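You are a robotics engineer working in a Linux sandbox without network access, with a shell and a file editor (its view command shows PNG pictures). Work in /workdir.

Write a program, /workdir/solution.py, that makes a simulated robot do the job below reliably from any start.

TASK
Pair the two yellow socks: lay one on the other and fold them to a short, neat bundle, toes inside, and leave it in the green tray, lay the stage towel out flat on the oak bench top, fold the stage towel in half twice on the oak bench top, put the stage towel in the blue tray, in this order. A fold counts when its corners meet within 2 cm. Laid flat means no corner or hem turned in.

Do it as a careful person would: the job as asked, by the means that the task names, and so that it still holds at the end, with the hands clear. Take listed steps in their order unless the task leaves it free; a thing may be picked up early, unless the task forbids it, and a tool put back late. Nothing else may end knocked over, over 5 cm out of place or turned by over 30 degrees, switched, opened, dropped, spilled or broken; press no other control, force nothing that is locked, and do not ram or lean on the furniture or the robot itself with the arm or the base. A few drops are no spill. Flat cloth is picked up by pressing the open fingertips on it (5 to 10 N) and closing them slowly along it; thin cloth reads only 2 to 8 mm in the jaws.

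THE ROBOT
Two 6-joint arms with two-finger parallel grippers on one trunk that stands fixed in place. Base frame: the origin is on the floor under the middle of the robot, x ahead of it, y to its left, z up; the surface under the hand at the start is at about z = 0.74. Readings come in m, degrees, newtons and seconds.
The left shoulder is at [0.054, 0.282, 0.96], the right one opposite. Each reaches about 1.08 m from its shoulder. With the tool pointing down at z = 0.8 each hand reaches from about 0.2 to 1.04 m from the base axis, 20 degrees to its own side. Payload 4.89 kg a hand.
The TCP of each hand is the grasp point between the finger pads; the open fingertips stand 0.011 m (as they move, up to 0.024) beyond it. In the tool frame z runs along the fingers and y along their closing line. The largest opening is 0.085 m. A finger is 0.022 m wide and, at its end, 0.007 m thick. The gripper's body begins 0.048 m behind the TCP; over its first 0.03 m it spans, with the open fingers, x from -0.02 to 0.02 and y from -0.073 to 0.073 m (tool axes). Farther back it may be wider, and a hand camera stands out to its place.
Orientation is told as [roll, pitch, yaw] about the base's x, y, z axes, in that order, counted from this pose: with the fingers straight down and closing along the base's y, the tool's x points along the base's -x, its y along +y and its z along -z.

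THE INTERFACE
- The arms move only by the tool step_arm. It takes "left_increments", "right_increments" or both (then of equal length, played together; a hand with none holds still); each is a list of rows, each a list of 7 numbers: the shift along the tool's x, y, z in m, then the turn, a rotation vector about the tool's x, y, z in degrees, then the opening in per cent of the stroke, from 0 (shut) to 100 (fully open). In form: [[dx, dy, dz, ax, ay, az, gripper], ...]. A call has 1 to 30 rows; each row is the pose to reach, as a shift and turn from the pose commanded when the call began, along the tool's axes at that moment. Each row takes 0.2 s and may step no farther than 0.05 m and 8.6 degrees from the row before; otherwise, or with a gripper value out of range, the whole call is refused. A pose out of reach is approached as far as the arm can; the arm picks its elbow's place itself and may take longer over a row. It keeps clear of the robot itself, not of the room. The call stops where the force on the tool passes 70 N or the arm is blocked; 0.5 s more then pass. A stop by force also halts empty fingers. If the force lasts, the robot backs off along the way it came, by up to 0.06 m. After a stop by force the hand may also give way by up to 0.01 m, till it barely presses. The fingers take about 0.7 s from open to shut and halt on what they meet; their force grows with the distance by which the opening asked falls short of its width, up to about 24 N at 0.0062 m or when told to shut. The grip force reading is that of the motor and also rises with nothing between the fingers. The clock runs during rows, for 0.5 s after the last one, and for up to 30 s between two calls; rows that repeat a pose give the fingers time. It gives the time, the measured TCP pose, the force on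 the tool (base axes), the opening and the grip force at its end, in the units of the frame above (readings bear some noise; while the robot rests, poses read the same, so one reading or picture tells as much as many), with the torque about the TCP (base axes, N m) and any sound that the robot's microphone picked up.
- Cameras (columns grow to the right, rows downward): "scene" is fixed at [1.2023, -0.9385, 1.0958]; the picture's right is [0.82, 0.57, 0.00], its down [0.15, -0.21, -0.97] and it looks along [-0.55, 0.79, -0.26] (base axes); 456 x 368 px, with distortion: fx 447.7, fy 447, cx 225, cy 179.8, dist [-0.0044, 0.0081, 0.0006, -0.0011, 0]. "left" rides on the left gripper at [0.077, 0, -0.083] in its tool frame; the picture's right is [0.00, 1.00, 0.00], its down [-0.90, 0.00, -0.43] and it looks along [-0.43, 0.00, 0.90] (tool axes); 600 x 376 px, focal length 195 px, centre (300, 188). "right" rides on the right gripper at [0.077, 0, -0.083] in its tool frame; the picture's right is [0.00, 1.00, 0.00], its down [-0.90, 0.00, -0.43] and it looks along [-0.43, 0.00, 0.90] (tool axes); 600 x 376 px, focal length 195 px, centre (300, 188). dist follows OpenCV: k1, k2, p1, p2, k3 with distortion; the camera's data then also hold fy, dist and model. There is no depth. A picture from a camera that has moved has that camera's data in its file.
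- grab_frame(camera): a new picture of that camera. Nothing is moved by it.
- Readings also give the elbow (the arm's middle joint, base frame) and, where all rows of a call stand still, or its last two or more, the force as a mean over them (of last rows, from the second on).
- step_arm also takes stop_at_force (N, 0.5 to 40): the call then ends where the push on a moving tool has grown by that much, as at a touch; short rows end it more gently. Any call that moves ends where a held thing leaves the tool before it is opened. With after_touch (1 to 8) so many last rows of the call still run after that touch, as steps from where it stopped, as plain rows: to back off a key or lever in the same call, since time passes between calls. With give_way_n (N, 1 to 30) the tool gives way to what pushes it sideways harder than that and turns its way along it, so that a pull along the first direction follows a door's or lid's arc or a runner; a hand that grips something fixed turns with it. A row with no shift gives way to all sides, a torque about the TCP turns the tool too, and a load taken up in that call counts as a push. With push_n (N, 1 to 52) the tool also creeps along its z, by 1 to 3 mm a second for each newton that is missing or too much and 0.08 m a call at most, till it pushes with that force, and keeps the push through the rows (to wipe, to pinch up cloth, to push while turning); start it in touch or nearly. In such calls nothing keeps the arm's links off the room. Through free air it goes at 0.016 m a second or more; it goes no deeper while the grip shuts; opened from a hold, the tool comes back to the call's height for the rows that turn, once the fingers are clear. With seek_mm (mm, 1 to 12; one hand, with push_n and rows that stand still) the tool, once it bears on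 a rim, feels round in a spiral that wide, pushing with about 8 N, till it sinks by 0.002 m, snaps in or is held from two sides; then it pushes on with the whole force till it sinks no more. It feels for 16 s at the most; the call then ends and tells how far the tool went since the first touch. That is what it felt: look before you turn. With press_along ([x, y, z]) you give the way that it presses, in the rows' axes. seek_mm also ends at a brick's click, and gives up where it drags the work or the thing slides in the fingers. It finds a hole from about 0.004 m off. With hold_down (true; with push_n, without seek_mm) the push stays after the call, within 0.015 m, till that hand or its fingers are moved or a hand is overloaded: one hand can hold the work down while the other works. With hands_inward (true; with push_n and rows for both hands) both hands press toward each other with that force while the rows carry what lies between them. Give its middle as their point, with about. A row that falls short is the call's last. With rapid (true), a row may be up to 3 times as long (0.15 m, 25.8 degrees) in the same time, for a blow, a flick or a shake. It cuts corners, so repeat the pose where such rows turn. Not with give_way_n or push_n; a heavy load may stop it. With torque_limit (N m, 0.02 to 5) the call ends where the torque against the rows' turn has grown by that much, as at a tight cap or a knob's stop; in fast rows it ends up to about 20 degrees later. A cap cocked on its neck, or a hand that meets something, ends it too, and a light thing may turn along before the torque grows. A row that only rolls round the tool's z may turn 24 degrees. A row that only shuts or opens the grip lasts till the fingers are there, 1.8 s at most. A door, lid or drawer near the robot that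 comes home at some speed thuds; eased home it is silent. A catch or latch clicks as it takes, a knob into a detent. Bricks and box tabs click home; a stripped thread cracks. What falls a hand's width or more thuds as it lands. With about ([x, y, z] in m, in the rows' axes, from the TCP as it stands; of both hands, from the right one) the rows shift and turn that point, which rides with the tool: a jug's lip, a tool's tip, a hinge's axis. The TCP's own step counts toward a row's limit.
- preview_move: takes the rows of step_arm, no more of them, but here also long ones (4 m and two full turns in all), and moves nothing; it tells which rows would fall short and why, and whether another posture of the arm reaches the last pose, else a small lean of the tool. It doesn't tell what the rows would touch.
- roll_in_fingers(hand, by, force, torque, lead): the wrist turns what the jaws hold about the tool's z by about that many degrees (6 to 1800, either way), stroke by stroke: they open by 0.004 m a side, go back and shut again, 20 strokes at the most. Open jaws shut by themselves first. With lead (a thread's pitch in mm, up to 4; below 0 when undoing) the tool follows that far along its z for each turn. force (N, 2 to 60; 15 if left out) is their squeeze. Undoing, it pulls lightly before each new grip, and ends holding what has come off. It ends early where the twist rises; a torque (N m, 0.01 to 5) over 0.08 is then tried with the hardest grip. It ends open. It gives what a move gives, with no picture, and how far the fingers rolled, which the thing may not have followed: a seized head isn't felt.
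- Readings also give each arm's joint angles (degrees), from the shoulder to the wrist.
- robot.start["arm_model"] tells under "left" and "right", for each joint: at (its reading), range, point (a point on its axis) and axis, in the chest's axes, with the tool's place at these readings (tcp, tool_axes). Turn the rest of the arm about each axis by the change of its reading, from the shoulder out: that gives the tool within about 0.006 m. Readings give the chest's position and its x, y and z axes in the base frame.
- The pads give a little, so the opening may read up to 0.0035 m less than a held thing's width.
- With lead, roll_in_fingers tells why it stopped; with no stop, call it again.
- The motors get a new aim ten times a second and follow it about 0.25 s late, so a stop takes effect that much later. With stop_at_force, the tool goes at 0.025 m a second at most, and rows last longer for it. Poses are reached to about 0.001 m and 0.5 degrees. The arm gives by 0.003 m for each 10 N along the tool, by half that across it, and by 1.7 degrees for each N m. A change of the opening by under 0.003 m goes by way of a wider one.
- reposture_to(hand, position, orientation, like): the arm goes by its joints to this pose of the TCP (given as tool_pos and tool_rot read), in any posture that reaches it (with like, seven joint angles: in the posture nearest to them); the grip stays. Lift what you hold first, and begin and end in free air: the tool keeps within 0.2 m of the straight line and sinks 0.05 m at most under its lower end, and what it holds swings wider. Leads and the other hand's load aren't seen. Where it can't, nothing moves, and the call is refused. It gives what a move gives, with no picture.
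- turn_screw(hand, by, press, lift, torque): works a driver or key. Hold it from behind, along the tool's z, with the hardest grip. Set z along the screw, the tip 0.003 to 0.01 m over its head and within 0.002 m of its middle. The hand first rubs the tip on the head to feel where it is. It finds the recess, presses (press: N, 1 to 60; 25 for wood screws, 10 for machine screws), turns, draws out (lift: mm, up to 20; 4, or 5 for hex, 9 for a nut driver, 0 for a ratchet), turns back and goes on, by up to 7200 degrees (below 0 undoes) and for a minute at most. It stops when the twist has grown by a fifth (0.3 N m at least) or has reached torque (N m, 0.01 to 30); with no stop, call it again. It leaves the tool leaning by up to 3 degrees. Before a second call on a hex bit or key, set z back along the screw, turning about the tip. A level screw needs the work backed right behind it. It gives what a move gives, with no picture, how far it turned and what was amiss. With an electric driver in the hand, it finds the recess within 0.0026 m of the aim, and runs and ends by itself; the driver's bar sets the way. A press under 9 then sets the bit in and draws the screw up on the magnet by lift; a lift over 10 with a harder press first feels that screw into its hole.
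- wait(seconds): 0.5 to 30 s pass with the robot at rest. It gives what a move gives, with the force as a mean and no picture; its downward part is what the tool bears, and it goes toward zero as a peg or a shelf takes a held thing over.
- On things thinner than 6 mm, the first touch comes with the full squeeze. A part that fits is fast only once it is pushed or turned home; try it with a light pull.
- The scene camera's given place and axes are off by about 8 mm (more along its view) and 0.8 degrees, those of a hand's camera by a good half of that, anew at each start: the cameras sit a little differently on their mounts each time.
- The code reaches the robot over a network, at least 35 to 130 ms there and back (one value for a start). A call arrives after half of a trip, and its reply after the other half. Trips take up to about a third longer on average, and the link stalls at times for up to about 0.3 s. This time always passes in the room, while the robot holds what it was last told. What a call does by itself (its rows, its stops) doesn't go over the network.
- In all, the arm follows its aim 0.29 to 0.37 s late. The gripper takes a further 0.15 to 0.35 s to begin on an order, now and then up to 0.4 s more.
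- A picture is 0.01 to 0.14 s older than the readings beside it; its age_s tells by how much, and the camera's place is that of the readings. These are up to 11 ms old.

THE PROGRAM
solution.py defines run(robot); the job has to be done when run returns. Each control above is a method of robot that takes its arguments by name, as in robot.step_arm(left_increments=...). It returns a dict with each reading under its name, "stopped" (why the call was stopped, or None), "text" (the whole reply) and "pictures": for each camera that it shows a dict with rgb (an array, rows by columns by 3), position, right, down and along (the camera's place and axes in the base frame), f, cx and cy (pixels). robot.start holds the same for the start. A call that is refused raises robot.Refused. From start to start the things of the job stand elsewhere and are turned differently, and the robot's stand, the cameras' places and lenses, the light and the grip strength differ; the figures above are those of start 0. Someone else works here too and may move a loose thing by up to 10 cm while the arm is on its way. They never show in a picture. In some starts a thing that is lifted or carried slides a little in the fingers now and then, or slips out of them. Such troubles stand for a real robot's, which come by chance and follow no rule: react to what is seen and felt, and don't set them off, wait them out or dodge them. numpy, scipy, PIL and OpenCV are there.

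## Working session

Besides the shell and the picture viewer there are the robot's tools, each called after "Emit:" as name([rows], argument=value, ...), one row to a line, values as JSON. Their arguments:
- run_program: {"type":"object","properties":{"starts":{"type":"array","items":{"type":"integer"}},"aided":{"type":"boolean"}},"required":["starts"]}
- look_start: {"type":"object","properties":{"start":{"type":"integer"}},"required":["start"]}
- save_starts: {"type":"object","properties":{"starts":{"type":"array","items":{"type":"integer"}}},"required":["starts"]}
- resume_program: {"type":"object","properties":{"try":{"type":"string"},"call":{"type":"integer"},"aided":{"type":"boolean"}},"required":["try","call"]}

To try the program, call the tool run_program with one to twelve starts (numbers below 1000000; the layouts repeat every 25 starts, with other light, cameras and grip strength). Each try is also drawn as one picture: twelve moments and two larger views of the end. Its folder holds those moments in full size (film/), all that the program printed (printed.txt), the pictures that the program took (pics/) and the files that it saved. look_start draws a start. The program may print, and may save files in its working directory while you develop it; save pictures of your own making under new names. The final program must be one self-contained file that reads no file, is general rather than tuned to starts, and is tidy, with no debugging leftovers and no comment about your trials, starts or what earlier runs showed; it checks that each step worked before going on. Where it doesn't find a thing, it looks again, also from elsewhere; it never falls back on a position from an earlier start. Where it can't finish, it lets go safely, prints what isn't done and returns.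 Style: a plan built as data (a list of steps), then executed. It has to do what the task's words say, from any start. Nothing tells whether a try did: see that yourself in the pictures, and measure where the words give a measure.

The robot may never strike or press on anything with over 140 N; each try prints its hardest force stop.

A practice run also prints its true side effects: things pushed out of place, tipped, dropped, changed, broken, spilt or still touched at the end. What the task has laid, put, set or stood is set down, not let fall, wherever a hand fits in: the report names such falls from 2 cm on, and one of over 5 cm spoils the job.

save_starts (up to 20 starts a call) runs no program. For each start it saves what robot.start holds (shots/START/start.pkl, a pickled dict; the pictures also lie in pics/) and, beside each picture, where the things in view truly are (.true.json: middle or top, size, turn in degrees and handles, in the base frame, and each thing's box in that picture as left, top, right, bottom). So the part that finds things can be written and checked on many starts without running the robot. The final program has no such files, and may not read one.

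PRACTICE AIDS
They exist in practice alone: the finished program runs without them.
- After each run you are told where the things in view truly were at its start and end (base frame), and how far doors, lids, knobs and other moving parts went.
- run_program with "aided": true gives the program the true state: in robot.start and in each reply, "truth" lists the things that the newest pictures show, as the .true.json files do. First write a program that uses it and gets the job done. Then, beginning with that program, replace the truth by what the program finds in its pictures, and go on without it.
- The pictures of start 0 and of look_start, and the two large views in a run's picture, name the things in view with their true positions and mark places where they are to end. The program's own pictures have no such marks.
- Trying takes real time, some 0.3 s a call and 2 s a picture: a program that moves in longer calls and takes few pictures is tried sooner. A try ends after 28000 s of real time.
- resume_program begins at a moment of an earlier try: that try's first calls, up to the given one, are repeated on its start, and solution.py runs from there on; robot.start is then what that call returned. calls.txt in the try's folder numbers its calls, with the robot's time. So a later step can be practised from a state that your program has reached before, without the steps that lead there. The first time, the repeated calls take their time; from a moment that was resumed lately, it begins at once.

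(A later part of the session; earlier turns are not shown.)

```bash
cd /workdir/dev; wc -l *.py | tail -40; cat job.py
```

```text
    18 o.py
    12 pk.py
   241 prim.py
     9 raw.py
     5 rw.py
    72 socksee.py
    23 stub.py
    13 sv.py
    28 t1.py
    34 t10.py
     6 t11.py
    12 t12.py
    24 t13.py
    11 t14.py
    23 t15.py
     9 t16.py
     3 t17.py
     9 t2.py
    13 t3.py
    11 t4.py
    15 t5.py
     6 t6.py
    13 t7.py
    22 t8.py
    14 t9.py
    93 towelsee.py
    14 tv.py
     8 tv2.py
   181 vision.py
    16 x1.py
    42 x2.py
    30 x3.py
    24 x4.py
    26 x5.py
    13 x6.py
   197 x7.py
    21 xp.py
    12 xs.py
    14 zm.py
  3379 total


# ---------------------------------------------------------------- the boxes

GOOD, BAD = "good", "bad"
BOXES = {"blue": ("right", "blue", 0.035, 0.045), "green": ("right", "green", 0.035, 0.022),
         "basket": ("left", "grey", 0.07, 0.1)}


def box_in(place, name, picture):
    hand, colour, height, least = BOXES[name]
    return find_box(picture, place.cameras[hand], colour, height, least)


def find_boxes(place):
    """Finds the trays and the basket, and learns the cameras' colours and mounts on the way."""
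    sources = {}
    for x, aside, z in ((0.8, 0.37, 1.22), (0.72, 0.47, 1.25), (0.8, 0.25, 1.15)):
        place.arms.move({hand: Pose((x, aside * LEFTWARD[hand]), z) for hand in HANDS}, {"rows": 1})
        for hand in {BOXES[name][0] for name in BOXES if name not in sources}:
            picture = place.picture(hand)
            place.cameras[hand].learn_colours(picture)
            sources |= {name: picture for name in BOXES
                        if BOXES[name][0] == hand and name not in sources and box_in(place, name, picture)}
        if len(sources) == len(BOXES):
            break
    else:
        raise Setback("a tray or the basket is not in sight")
    place.boxes = {name: box_in(place, name, picture) for name, picture in sources.items()}
    place.middle = np.mean(free_strip(place))
    for hand in HANDS:
        for x in (0.76, 0.68, 0.84):
            place.go_over(hand, (x, place.middle), 0.25, gap=FULL_GAP)
            if place.cameras[hand].learn_mount(place.picture(hand)):
                break
    place.boxes = {name: box_in(place, name, picture) or place.boxes[name] for name, picture in sources.items()}
    for hand, x in (("right", 0.62), ("left", 0.65)):
        if place.front is None:
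            place.go_over(hand, (x, place.middle), 0.25)
            place.front = find_front(place.picture(hand), place.cameras[hand], place.middle)
    log("front", place.front)  # dev
    log({n: (b.centre, b.half * 2, heading(b.axes[0])) for n, b in place.boxes.items()}, [c.shift for c in place.cameras.values()])  # dev


def free_strip(place):
    """How far to the left the free strip between the trays and the basket begins and ends."""
    return (max(place.boxes[name].point(a, 1)[1] for name in ("blue", "green") for a in (-1, 1)),
            min(place.boxes["basket"].point(a, -1)[1] for a in (-1, 1)))


def boxes_known(place):
    return GOOD if len(place.boxes) == len(BOXES) and place.front else BAD


def box_again(place, name):
    """Looks whether a box still stands where it did; what the hand holds may hide it."""
    known, hand = place.boxes[name], BOXES[name][0]
    for height in (None, 0.55):
        if height:
            pose = place.arms.pose[hand]
            place.arms.move({hand: pose.but(xy=(min(pose.xy[0], 0.78), pose.xy[1]), z=BENCH + height - 0.1)}, {"rows": 1})
        box = box_in(place, name, place.picture(hand))
        log("box again", name, box and (box.centre - known.centre, box.half - known.half))  # dev
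        if box and np.abs(box.half - known.half).max() < 0.009:
            if dist(box.centre, known.centre) > 0.015:
                place.boxes[name] = box
            break
    return place.boxes[name]


def draw_basket(place):
    """Draws the basket a little nearer by its wall if the right hand could not work in its near corner."""
    arms = place.arms
    arms.move(*place.rise(), {"left": Pose((0.8, place.boxes["basket"].centre[1]), 1.22), "right": place.parked("right")}, {"rows": 1})
    basket = box_again(place, "basket")
    toward = ARM_BASE["right"] - basket.point(-1, -1)
    shift = unit(toward) * min(np.linalg.norm(toward) - 0.845, 0.04)
    log("basket", np.linalg.norm(toward))  # dev
    if shift @ unit(toward) < 0.012:
        return
    held = Pose(basket.point(-0.55, -1, -0.003), basket.top - 0.022, 180 + heading(basket.axes[0]))
    there = held.but(xy=held.xy + shift)
    arms.move({"left": held.but(z=0.86, gap=0.045)}, {"left": held.but(gap=0.045), "pace": 0.02}, {"left": held, "rows": 5}, {"rows": 2})
    if not arms.holds("left"):
        raise Setback("the basket's wall was missed")
    arms.move({"left": there, "pace": 0.01}, {"rows": 1}, {"left": there.but(gap=0.04), "rows": 3}, {"rows": 2},
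              {"left": there.but(z=0.87, gap=0.04)})
    basket.centre = basket.centre + shift


def stow(place, grip, length, name, sense, thickness):
    """Lifts a pinched packet, draws it in over a tray's side wall (sense 1 is leftward) and lays it down."""
    arms, tray, start = place.arms, place.boxes[name], grip.shut
    hang, high = length - grip.bite.inset, BENCH + length + 0.03
    turn = wrap(heading(tray.axes[1] * sense) - heading(grip.out))
    pose = Pose(tray.point(0, 1, 0.12), high, start.side + turn)
    lifts = ((0.27, BENCH + 0.02 + 0.5 * hang), (0.5, BENCH + 0.02 + 0.87 * hang), (0.7, high))
    arms.move(*[{"right": start.but(xy=start.xy - grip.out * hang * back, z=z), "pace": 0.03} for back, z in lifts],
              {"right": pose}, {"rows": 1})
    tray = box_again(place, name)
    inward = tray.axes[1] * sense
    wall, end = tray.point(0, -sense), tray.centre + inward * (length / 2 - 0.003 - grip.bite.inset)
    path = ((wall - inward * 0.03, BENCH + 0.025 + hang), (wall + inward * 0.28 * hang, tray.top + 0.55 * hang),
            (end - inward * 0.22 * hang, tray.top + 0.015), (end, BENCH + 0.005 + thickness))
    arms.move({"right": pose.but(xy=wall - inward * 0.05)},
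              *[{"right": pose.but(xy=xy, z=z), "pace": 0.025} for xy, z in path])
    place.unpinch({"right": inward}, grip.bite.inset + 0.017)
    place.expect(tray.centre, 0.28, BENCH + thickness)


def lies_in(tray, outline):
    return tray.outside(outline).max() < 0.008


# ---------------------------------------------------------------- the socks

SOCK_AREA = cv2.contourArea(np.float32(Sock.SHAPE))
SOCK_HOLDS, HOLLOW = ((0.016, 0.041), (0.288, 0.175)), 116
TOE, TOE_RADIUS, TOE_BED = np.array([0.303, 0.148]), 0.035, np.array([0.088, 0.005])


def see_flat_socks(place, count):
    top, cloth = place.find("socks", 0.003)
    socks = sorted(find_socks(top, count), key=lambda sock: sock.outline()[:, 0].mean())
    log("socks", [(s.origin, s.turn, s.mirror, s.misfit) for s in socks], top.area(cloth) / SOCK_AREA)  # dev
    if len(socks) < count:
        raise Setback("the socks do not lie flat")
    return top, cloth, socks


def toe_fold(place, sock):
    """The best grip on the toe, and the pose in which it lays the toe on the leg; None if there is no room."""
    crease, normal = sock.point((TOE + TOE_BED) / 2), unit(sock.point(TOE) - sock.point(TOE_BED))
    options = []
    for hand, angle in product(HANDS, (45, 25, 65)):
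        out = sock.way(angle)
        turn = 2 * wrap(heading(normal) - heading(out))
        grip = place.best((Grip(hand, sock.point(TOE) + out * TOE_RADIUS, out, Bite(0.04, 0.055, roll), flip)
                           for roll, flip in product((8, 4), (1, -1))), 180 - turn / 2)
        if grip:
            xy = grip.shut.xy - 2 * normal * ((grip.shut.xy - crease) @ normal)
            goal = in_reach(hand, Pose(xy, BENCH + 0.016, grip.open.side + turn))
            if overreach(hand, goal) < 0.002 and abs(goal.side - arm_heading(hand, xy) - 180) < 165:
                cost = np.linalg.norm(grip.open.lean) + 0.4 * np.linalg.norm(goal.lean) + 0.4 * abs(angle - 45)
                options.append((cost, grip, goal.but(lean=(0, 0)), way(heading(out) + turn + 180)))
    return min(options, key=lambda option: option[0])[1:] if options else None


def sock_grips(place, sock):
    """Grips for both hands on a sock's hollow side, by cuff and toe; None where there is no room."""
    holds = sorted(SOCK_HOLDS, key=lambda own: -sock.point(own)[1])
    return [place.best((Grip(hand, sock.point(own) + shift * unit(sock.point((0.15, 0.1)) - sock.point(own)),
                             sock.way(HOLLOW), Bite(0.02, 0.035, 6 - 100 * shift), flip)
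                        for flip, shift in product((1, -1), (0.0, 0.012))), 180 + 90 * LEFTWARD[hand])
            for hand, own in zip(HANDS, holds)]


def sock_path(grips, upper, lower):
    """The hands' poses that lift the upper sock till it hangs, and those that lay it down heel first."""
    def over(sock, back, height):
        out = sock.way(HOLLOW)
        return {grip.hand: Pose(sock.point((grip.edge - upper.origin) @ upper.axes.T) - out * (0.034 + back),
                                BENCH + height, facing(grip.shut, out)) for grip in grips}

    return ([over(upper, 0.02, 0.06), over(upper, 0.06, 0.13), over(upper, 0.085, 0.18), over(lower, 0.145, 0.18)],
            [over(lower, 0.145 * (1 - np.cos(t)), 0.009 + 0.125 * np.sin(t)) for t in np.radians(range(90, -1, -18))])


def stacking_effort(place, upper, lower):
    """How far the hands must lean to lay the one sock on the other, and more if the toes would then be hemmed in."""
    grips = sock_grips(place, upper)
    if None in grips:
        return np.inf
    lean = max(np.linalg.norm(in_reach(hand, pose, most=60).lean)
               for path in sock_path(grips, upper, lower) for leg in path for hand, pose in leg.items())
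    return np.inf if lean > 50 else lean + (0 if toe_fold(place, lower) else 30)


def stack_socks(place):
    """Takes one sock by cuff and toe, lets it hang, and lays it on the other."""
    for nudges_left in (3, 2, 1, 0):
        place.expect((0.81, place.middle), 0.54)
        top, cloth, socks = see_flat_socks(place, 2)
        effort, (upper, lower) = min(((stacking_effort(place, *order), order) for order in (socks, socks[::-1])),
                                     key=lambda option: option[0])
        log("effort", effort, upper is socks[0])  # dev
        if effort == np.inf:
            raise Setback("no room to take either sock")
        if toe_fold(place, lower) or not nudges_left:
            break
        spot = lower.point((0.045, 0.0))
        place.nudge(spot, unit(spot - lower.point((0.175, 0.045))) * 0.025, BENCH + 0.003)
    grips = sock_grips(place, upper)
    place.hover(*grips, z=0.88)
    place.confirm(grips[1], "socks", top, cloth)
    place.pinch(grips, BENCH + 0.002, 0.0011)
    lift, lay = sock_path(grips, upper, lower)
    place.arms.move(*lift, {"rows": 2})
    place.arms.move(*lay, pace=0.025)
    place.unpinch({hand: lower.way(HOLLOW) for hand in HANDS}, 0.05)
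    place.pair = lower
    place.expect((0.81, place.middle), 0.54)


def socks_stacked(place):
    top, cloth = place.find("socks", 0.003)
    spread = top.area(cloth) / SOCK_AREA
    log("stacked", spread)  # dev
    return GOOD if 0.85 < spread < 1.4 else BAD


def turn_over(place, hand, goal, out, opening):
    """Carries the held end over in an arc, like a page, and leaves it there."""
    start = place.arms.pose[hand]
    arc = [(start.toward(goal, (1 - np.cos(t)) / 2), np.sin(t)) for t in np.radians([25, 50, 75, 100, 125, 150, 180])]
    place.arms.move(*[{hand: pose.but(z=pose.z + 0.3 * dist(start.xy, goal.xy) * lift)} for pose, lift in arc], pace=0.03)
    place.release({hand: out}, opening, 0.04, 0.004)


def fold_toes(place):
    """Folds both feet back along the legs."""
    top, cloth = place.find("socks", 0.003)
    pair = next(iter(find_socks(top, 1, place.pair.mirror)), None)
    fold = pair and toe_fold(place, pair)
    if not fold:
        raise Setback("no way to take the toes")
    grip, goal, out = fold
    place.pair = pair
    place.hover(grip)
    place.confirm(grip, "socks", top, cloth)
    place.pinch([grip], BENCH + 0.002, 0.003 if place.wary else 0.0011)
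    place.expect(pair.point((0.14, 0.03)), 0.32, BENCH + 0.01)
    turn_over(place, grip.hand, goal, out, 0.02)


def see_pair(place):
    """The outline of the folded pair in the leg's own axes, which are brought to where the cuffs now are."""
    top, cloth = place.find("socks", 0.003)
    pair, outline = place.pair, top.outline(parts_of(cloth)[0])
    own = (outline - pair.origin) @ pair.axes.T
    cuff = own[own[:, 0] < own[:, 0].min() + 0.03]
    shift = np.array([cuff[:, 0].min(), (cuff[:, 1].min() + cuff[:, 1].max()) / 2])
    pair.origin = pair.point(shift)
    log("pair", shift, (own - shift).min(0), (own - shift).max(0), top.area(cloth))  # dev
    return top, cloth, own - shift


def toes_folded(place):
    length, width = np.ptp(see_pair(place)[2], axis=0)
    return GOOD if length < 0.28 and width < 0.17 else BAD


def far_end(own, across):
    band = own[np.abs(own[:, 1] - across) < 0.006]
    return band[band[:, 0].argmax()]


def fold_heels(place):
    """Folds the heel end over the toes, first drawing the pair within reach of the hand that serves the tray."""
    top, cloth, own = see_pair(place)
    pair, end = place.pair, far_end(own, 0.015)
    draw = min(np.arange(0, 0.13, 0.02), key=lambda d: max(dist(pair.point((0.09 + d, 0)), ARM_BASE["right"]), 0.96))
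    hand = min(HANDS, key=lambda h: max(dist(pair.point((u + draw, 0)), ARM_BASE[h]) for u in (0.0, end[0])))
    grip = place.best((Grip(hand, pair.point(end), pair.way(20), Bite(0.04, 0.06, roll), flip)
                       for roll, flip in product((12, 6), (1, -1))), 180)
    if not grip:
        raise Setback("no way to take the heels")
    place.hover(grip)
    place.confirm(grip, "socks", top, cloth)
    place.pinch([grip], BENCH + 0.004, 0.0055 if place.wary else 0.0011)
    held = place.arms.pose[hand]
    if draw:
        place.arms.move({hand: held.but(xy=held.xy + pair.way(0) * (draw + 0.005))}, pace=0.02)
    place.expect(pair.point((0.08 + draw, 0)), 0.28, BENCH + 0.015)
    turn_over(place, hand, Pose(pair.point((0.04 + draw, 0)), BENCH + 0.028, facing(held, pair.way(175))), pair.way(175), 0.028)


def socks_bundled(place):
    length, width = np.ptp(see_pair(place)[2], axis=0)
    return GOOD if length < 0.16 and width < 0.15 else BAD


def stow_bundle(place):
    """Takes the bundle by its closed end and lays it in the green tray."""
    top, cloth, own = see_pair(place)
    pair = place.pair
    end = far_end(own, np.mean(own[own[:, 0] > own[:, 0].max() - 0.03, 1]))
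    grip = place.best((Grip("right", pair.point(end), pair.way(0), Bite(0.045, 0.065, roll), flip)
                       for roll, flip in product((12, 6), (1, -1))), 180)
    if not grip:
        raise Setback("no way to take the bundle")
    place.hover(grip)
    place.confirm(grip, "socks", top, cloth)
    place.pinch([grip], BENCH + 0.004, 0.005, 9.0)
< truncated lines 336-426 >
...ace.hover(*grips, z=0.87)
    place.confirm(grips[1], kind, top, cloth)
    place.pinch(grips, floor, 0.0011)


def spread_towel(place):
    """Lets the towel hang from a short edge before the bench, and draws it up over the front edge."""
    arms, width = place.arms, TOWEL_WIDTH - 2 * HEM_BITE.inset + 0.004
    take_corners(place)
    middle, turn = (arms.pose["left"].xy + arms.pose["right"].xy) / 2, heading(arms.pose["left"].xy - arms.pose["right"].xy)
    front, lane = place.front, np.mean(free_strip(place))

    def both(x, y, height, angle=90.0):
        return {h: Pose((x, y) + LEFTWARD[h] * way(angle) * width / 2, BENCH + height, 90 + angle) for h in HANDS}

    arms.move({h: arms.pose[h].but(z=0.84) for h in HANDS}, both(*middle - (0.1, 0.03), 0.31, turn + (90 - turn) / 3),
              both(front + 0.045, (2 * middle[1] + lane) / 3 - 0.02, 0.46, 90 - (90 - turn) / 4.5),
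              both(front - 0.055, lane, 0.46), {"rows": 2})
    place.towel_out = True
    place.expect((front + 0.24, lane), 0.44, lengthwise=True)
    end = both(front + TOWEL_LENGTH + 0.012, lane, 0.004)
    for hand, pose in end.items():
        swept = pose.but(xy=pose.xy + (0, 0.035 * LEFTWARD[hand]), gap=0.02)
        pose.lean = in_reach(hand, swept, way(heading(pose.xy - ARM_BASE[hand]) / 2), 45).lean
    arms.move(both(front - 0.055, lane, 0.1), both(front + 0.195, lane, 0.064),
              {h: p.but(xy=p.xy - (0.03, 0), z=p.z + 0.015) for h, p in end.items()}, {**end, "pace": 0.02}, pace=0.035)
    place.release({hand: way(90 * LEFTWARD[hand]) for hand in HANDS}, 0.018, 0.035)


def towel_flat(place):
    sheet = see_sheet(place)
    excess = sheet.excess(TOWEL_LENGTH, TOWEL_WIDTH)
    whole = np.abs(excess).max() < 0.018 and sheet.area > 0.95 * TOWEL_LENGTH * TOWEL_WIDTH
    return GOOD if whole and sheet.corners[:, 0].min() > place.front + 0.009 else BAD


def corners_near(place, guesses, out, layers):
    """The corners at both ends of an edge, as each hand's camera sees its own from close by."""
    corners, across = {}, unit(guesses["left"] - guesses["right"])
    for hand, guess in guesses.items():
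        top = place.view(hand, guess, 0.1, BENCH + 0.004 * layers)
        parts = parts_of(place.cloth_in(top, "towel"))
        if not parts:
            raise Setback("a corner of the towel is not in sight")
        outline = top.outline(parts[0])
        corners[hand] = np.array(sharpened(outline, outline[(outline @ (out + across * LEFTWARD[hand])).argmax()]), float)
        log("corner", hand, corners[hand], "off", corners[hand] - guess)  # dev
    return corners


def take_edge(place, corners, out, holds, layers):
    """Pinches an edge of the towel with both hands, each beside its corner."""
    def grips_at(corners):
        across = unit(corners["right"] - corners["left"])
        grips = [place.best((Grip(h, corners[h] + across * LEFTWARD[h] * hold.beside, out, hold.bite, flip, across * hold.lean)
                             for flip in (1, -1)), hold.side) for h, hold in holds.items()]
        if None in grips:
            raise Setback("no room to take the towel's edge")
        return grips

    grips = grips_at(corners)
    place.arms.move(*place.rise(), {g.hand: g.open.but(xy=g.open.xy + (0, 0.13 * LEFTWARD[g.hand]), z=0.9) for g in grips},
                    {g.hand: g.open.but(z=0.85) for g in grips}, {"rows": 1})
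    seen = corners_near(place, corners, out, layers)
    if max(dist(seen[h], corners[h]) for h in HANDS) < 0.025:
        grips = grips_at(seen)
    elif place.wary:
        raise Setback("the towel has been moved")
    place.pinch(grips, BENCH + 0.001 + 0.001 * layers, 0.0011)
    return grips


def peel(place, grips):
    """Lifts a pinched edge a little, and lays it back if one of its layers has stayed behind."""
    arms = place.arms
    low = {grip.hand: arms.pose[grip.hand] for grip in grips}
    arms.move({grip.hand: low[grip.hand].but(xy=low[grip.hand].xy - grip.out * 0.035, z=BENCH + 0.065) for grip in grips},
              {"rows": 1}, pace=0.02)
    for grip in grips:
        top = place.view(grip.hand, grip.edge, 0.05, BENCH + 0.004)
        vacated = top.seen & (np.linalg.norm(top.grid - grip.edge + grip.out * 0.008, axis=-1) < 0.012)
        log("peel", grip.hand, place.cloth_in(top, "towel")[vacated].sum(), vacated.sum())  # dev
        if place.cloth_in(top, "towel")[vacated].sum() > 0.4 * vacated.sum():
            arms.move({hand: pose.but(z=pose.z + 0.004) for hand, pose in low.items()}, pace=0.02)
            place.unpinch({grip.hand: grip.out for grip in grips}, 0.06)
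            raise Setback("a layer has stayed behind")


class Bar:
    """Both hands with an edge stretched between them, moved as one."""

    def __init__(self, arms, holds):
        left, right = (arms.pose[hand] for hand in HANDS)
        self.holds, self.width = holds, dist(left.xy, right.xy) - 0.002
        self.middle, self.turn = (left.xy + right.xy) / 2, heading(left_of(right.xy - left.xy))
        self.sides = {hand: facing(arms.pose[hand], way(self.turn)) - self.turn for hand in HANDS}

    def at(self, middle, height, turn):
        leftward = way(turn + 90)
        return {h: Pose(middle + leftward * LEFTWARD[h] * self.width / 2, BENCH + height, self.sides[h] + turn, -leftward * hold.lean)
                for h, hold in self.holds.items()}


def fold_ahead(place, bar, drawn, turn, length, layers, aside=0.0):
    """Draws the held edge back to that spot, sees how far the opposite edge has followed, and lays the one on the other.

    That distance tells how long the tabs are that stick out of the fingers. A second, steeper look refines it.
    """
    arms, holds, ahead, leftward = place.arms, bar.holds, way(turn), way(turn + 90)
    arms.move(*[bar.at(drawn + ahead * along * length, height * length, turn)
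                for along, height in ((0.1, 0.14), (0, 0.12), (0, 0.12), (0.12, 0.2), (0.26, 0.31), (0.26, 0.31))], pace=0.025)
    hands = {hand: pose.xy for hand, pose in bar.at(drawn, 0, turn).items()}
    corners = {h: hands[h] + ahead * (length - 0.03) + leftward * LEFTWARD[h] * holds[h].beside for h in HANDS}
    for stretch in ((0, 0.3, 0.55, 0.55, 0.55), (0.75, 0.9, 1)):
        corners = corners_near(place, corners, ahead, layers)
        tabs = {h: float(np.clip(length - 0.006 - (corners[h] - hands[h]) @ ahead, 0.014, 0.06)) for h in HANDS}
        log("tabs", tabs)  # dev
        turn = heading(left_of(corners["right"] - corners["left"]))
        middle = sum(corners[h] + way(turn + 90) * (aside - LEFTWARD[h] * holds[h].beside) for h in HANDS) / 2
        goal = {h: pose.but(xy=pose.xy - way(turn) * (tabs[h] + holds[h].short))
                for h, pose in bar.at(middle, 0.013 + 0.007 * layers, turn).items()}
        peak = {h: pose.but(xy=(hands[h] + pose.xy) / 2, z=BENCH + 0.46 * dist(hands[h], pose.xy)) for h, pose in goal.items()}
        arms.move(*[{h: peak[h].toward(goal[h], t).but(z=peak[h].toward(goal[h], t * t).z) for h in HANDS} for t in stretch],
                  pace=0.025)
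    peek(place, "held")  # dev
    place.unpinch({hand: way(turn) for hand in HANDS}, max(tabs.values()) + 0.03)
    peek(place, "released")  # dev
    after = corners_near(place, corners, ahead, 2 * layers + 1)  # dev
    log("RESULT", layers, {h: [tabs[h], (after[h] - corners[h]) @ ahead, (after[h] - corners[h]) @ leftward] for h in HANDS})  # dev
    arms.move({h: p.but(xy=p.xy + (0, 0.12 * LEFTWARD[h]), z=0.9) for h, p in arms.pose.items()})
    place.expect(middle - ahead * length / 4, 0.33, BENCH + 0.002 + 0.005 * layers)


def halve_towel(place):
    """Takes the near edge, draws the towel to the front of the bench, and lays that edge on the far one.

    It goes down a little to the left, since the upper half will take the shorter way round the second fold.
    """
    sheet = see_sheet(place)
    corners = {"left": sheet.corners[3], "right": sheet.corners[0]}
    holds = {h: Hold(0.022, Bite(0.019, 0.019 + np.clip(corner[0] - place.front - 0.006, 0.006, 0.014), 6), 180 - 90 * LEFTWARD[h])
             for h, corner in corners.items()}
    take_edge(place, corners, -sheet.axes[0], holds, 1)
    bar, ahead = Bar(place.arms, holds), sheet.axes[0]
    fold_ahead(place, bar, bar.middle - ahead * max(bar.middle[0] - place.front + 0.14, 0.09), heading(ahead), TOWEL_LENGTH, 1, 0.012)


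def towel_halved(place):
    excess = see_sheet(place).excess(HALF_LENGTH, TOWEL_WIDTH)
    return GOOD if excess.max() < 0.03 else BAD


def press_first_fold(place):
    if start_no() % 2: return  # dev
    corners = see_sheet(place).corners
    place.press(corners[3], corners[0], 2)


def quarter_towel(place):
    """Takes the right edge of the halved towel and lays it on the left one."""
    sheet = see_sheet(place)
    holds = {"left": Hold(0.03, Bite(0.036, 0.05, 10), 180, lean=22, short=0.002),
             "right": Hold(0.022, Bite(0.035, 0.05, 12), 180, short=0.009)}
    grips = take_edge(place, {"left": sheet.corners[0], "right": sheet.corners[1]}, -sheet.axes[1], holds, 2)
    bar = Bar(place.arms, holds)
    peel(place, grips)
    draw = np.clip(min(sheet.centre[1] + 0.06, bar.middle[1] - free_strip(place)[0] - 0.05), 0.03, 0.09)
    fold_ahead(place, bar, bar.middle - sheet.axes[1] * draw, heading(sheet.axes[1]), TOWEL_WIDTH, 2)


def towel_quartered(place):
    excess = see_sheet(place).excess(HALF_LENGTH, TOWEL_WIDTH / 2)
    return GOOD if excess.max() < 0.035 else BAD


def hem_way(sheet):
    """The way from the middle of the folded towel to its four hems, which point ahead at first and later to the right."""
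    long = sheet.axes[sheet.size.argmax()]
    return long * np.sign(long @ way(-45))


def see_blue_tray(place):
    place.go_over("right", place.boxes["blue"].centre, 0.42)
    return box_again(place, "blue")


def turn_towel(place):
    """Presses on the folded towel with the open fingers, and slides it round till its hems face the blue tray."""
    tray, sheet = see_blue_tray(place), see_sheet(place)
    start = Pose(sheet.centre, BENCH + 0.016, 270 + heading(hem_way(sheet)), gap=FULL_GAP)
    start = in_reach("right", start, left_of(hem_way(sheet)) * np.sign(left_of(hem_way(sheet)) @ (start.xy - ARM_BASE["right"])))
    goal = start.but(xy=tray.point(0, 1, 0.085 + HALF_LENGTH / 2), side=180 + heading(tray.axes[0]), lean=(0, 0))
    place.arms.move(*place.rise(), {"right": start.but(z=0.86), "left": place.parked("left")},
                    {"right": start.but(z=0.79)}, {"right": start, "pace": 0.012})
    place.arms.move({"right": start, "rows": 4}, {"right": goal, "rows": 22}, {"rows": 2}, push_n=4.0)
    place.arms.move({"right": goal.but(z=0.86)})
    place.expect(goal.xy, 0.3, BENCH + 0.012)


def towel_turned(place):
    sheet, tray = see_sheet(place), place.boxes["blue"]
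    in_line = hem_way(sheet) @ -tray.axes[1] > 0.97 and abs((sheet.centre - tray.centre) @ tray.axes[0]) < 0.025
    return GOOD if in_line and sheet.excess(TOWEL_WIDTH / 2, HALF_LENGTH).max() < 0.035 else BAD


def stow_towel(place):
    """Takes the folded towel by its hems, which keeps the corners together, and draws it over the tray's wall."""
    closeup(place, "a")  # dev
    tray = see_blue_tray(place)
    top, cloth = place.find("towel", 0.012)
    sheet, bite, aside = Sheet(top, cloth), Bite(0.05, 0.066, 13), 0.006
    out = hem_way(sheet)
    grip = place.best([Grip("right", sheet.edge(sheet.centre + left_of(out) * aside, out), out, bite, -1)], 180)
    if not grip:
        raise Setback("no way to take the folded towel")
    place.hover(grip)
    place.confirm(grip, "towel", top, cloth)
    place.pinch([grip], BENCH + 0.002, 0.003)
    snap(place, "scene", "s_0")  # dev
    peel(place, [grip])
    inward, wall = -tray.axes[1], tray.point(0, 1) + tray.axes[0] * aside
    side, end = facing(grip.shut, inward), tray.half[1] + HALF_LENGTH / 2 - bite.inset + 0.005
    path = ((-0.04, 0.1), (0.03, 0.13), (0.085, 0.138), (0.11, 0.122), (0.143, 0.09), (0.18, 0.054), (end, 0.024))
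    place.arms.move(*[{"right": Pose(wall + inward * depth, BENCH + height, side, -inward * bite.roll)} for depth, height in path],
                    pace=0.02)
    snap(place, "scene", "s_1")  # dev
    place.unpinch({"right": inward}, bite.inset + 0.017)
    place.expect(tray.centre, 0.28, BENCH + 0.019)
    closeup(place, "b")  # dev


def towel_stowed(place):
    sheet = see_sheet(place)
    return GOOD if lies_in(place.boxes["blue"], sheet.outline) else BAD


# ---------------------------------------------------------------- the plan

# A step whose check fails is done again only if it is repeatable. One that builds on the last step checks that
# one again before it is retried.
Step = namedtuple("Step", "name action check repeatable builds_on_last", defaults=(False, False))

PLAN = [
    Step("find the trays and the basket", find_boxes, boxes_known, repeatable=True),
    Step("lay one sock on the other", stack_socks, socks_stacked, repeatable=True),
    Step("fold the toes in", fold_toes, toes_folded, repeatable=True),
    Step("fold the socks to a bundle", fold_heels, socks_bundled),
    Step("put the bundle in the green tray", stow_bundle, bundle_stowed),
    Step("bring the basket within reach", draw_basket, boxes_known),
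    Step("lay the towel out flat", spread_towel, towel_flat, repeatable=True),
    Step("fold the towel in half", halve_towel, towel_halved, builds_on_last=True),
    Step("press the first fold", press_first_fold, towel_halved),
    Step("fold the towel in half again", quarter_towel, towel_quartered),
    Step("turn the towel toward the blue tray", turn_towel, towel_turned, repeatable=True),
    Step("put the towel in the blue tray", stow_towel, towel_stowed, builds_on_last=True),
]
TRIES = 4


def guarded(place, name, *calls):
    """What the last call returns; None, with the trouble printed, if one of them fails."""
    try:
        return [call(place) for call in calls][-1]
    except (Setback, place.robot.Refused) as trouble:
        print(f"{name}: {trouble}")
        log("TROUBLE", name, trouble)  # dev
        return None


def run(robot):
    place, index, tries = Workplace(robot), 0, [0] * len(PLAN)
    while index < len(PLAN) and tries[index] < TRIES:
        step = PLAN[index]
        tag(step.action.__name__)  # dev
        place.wary = tries[index] == 0
        tries[index] += 1
        verdict = guarded(place, step.name, step.action, step.check)
        log("VERDICT", step.name, verdict)  # dev
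        if verdict == GOOD:
            index += 1
            continue
        if verdict is None:
            guarded(place, "let go", Workplace.let_go)
        elif not step.repeatable:
            break
        if step.builds_on_last and guarded(place, step.name, PLAN[index - 1].check) != GOOD:
            index -= 1
    if index < len(PLAN):
        print("Not done:", "; ".join(step.name for step in PLAN[index:]))
    guarded(place, "stand back", Workplace.stand_back)
```

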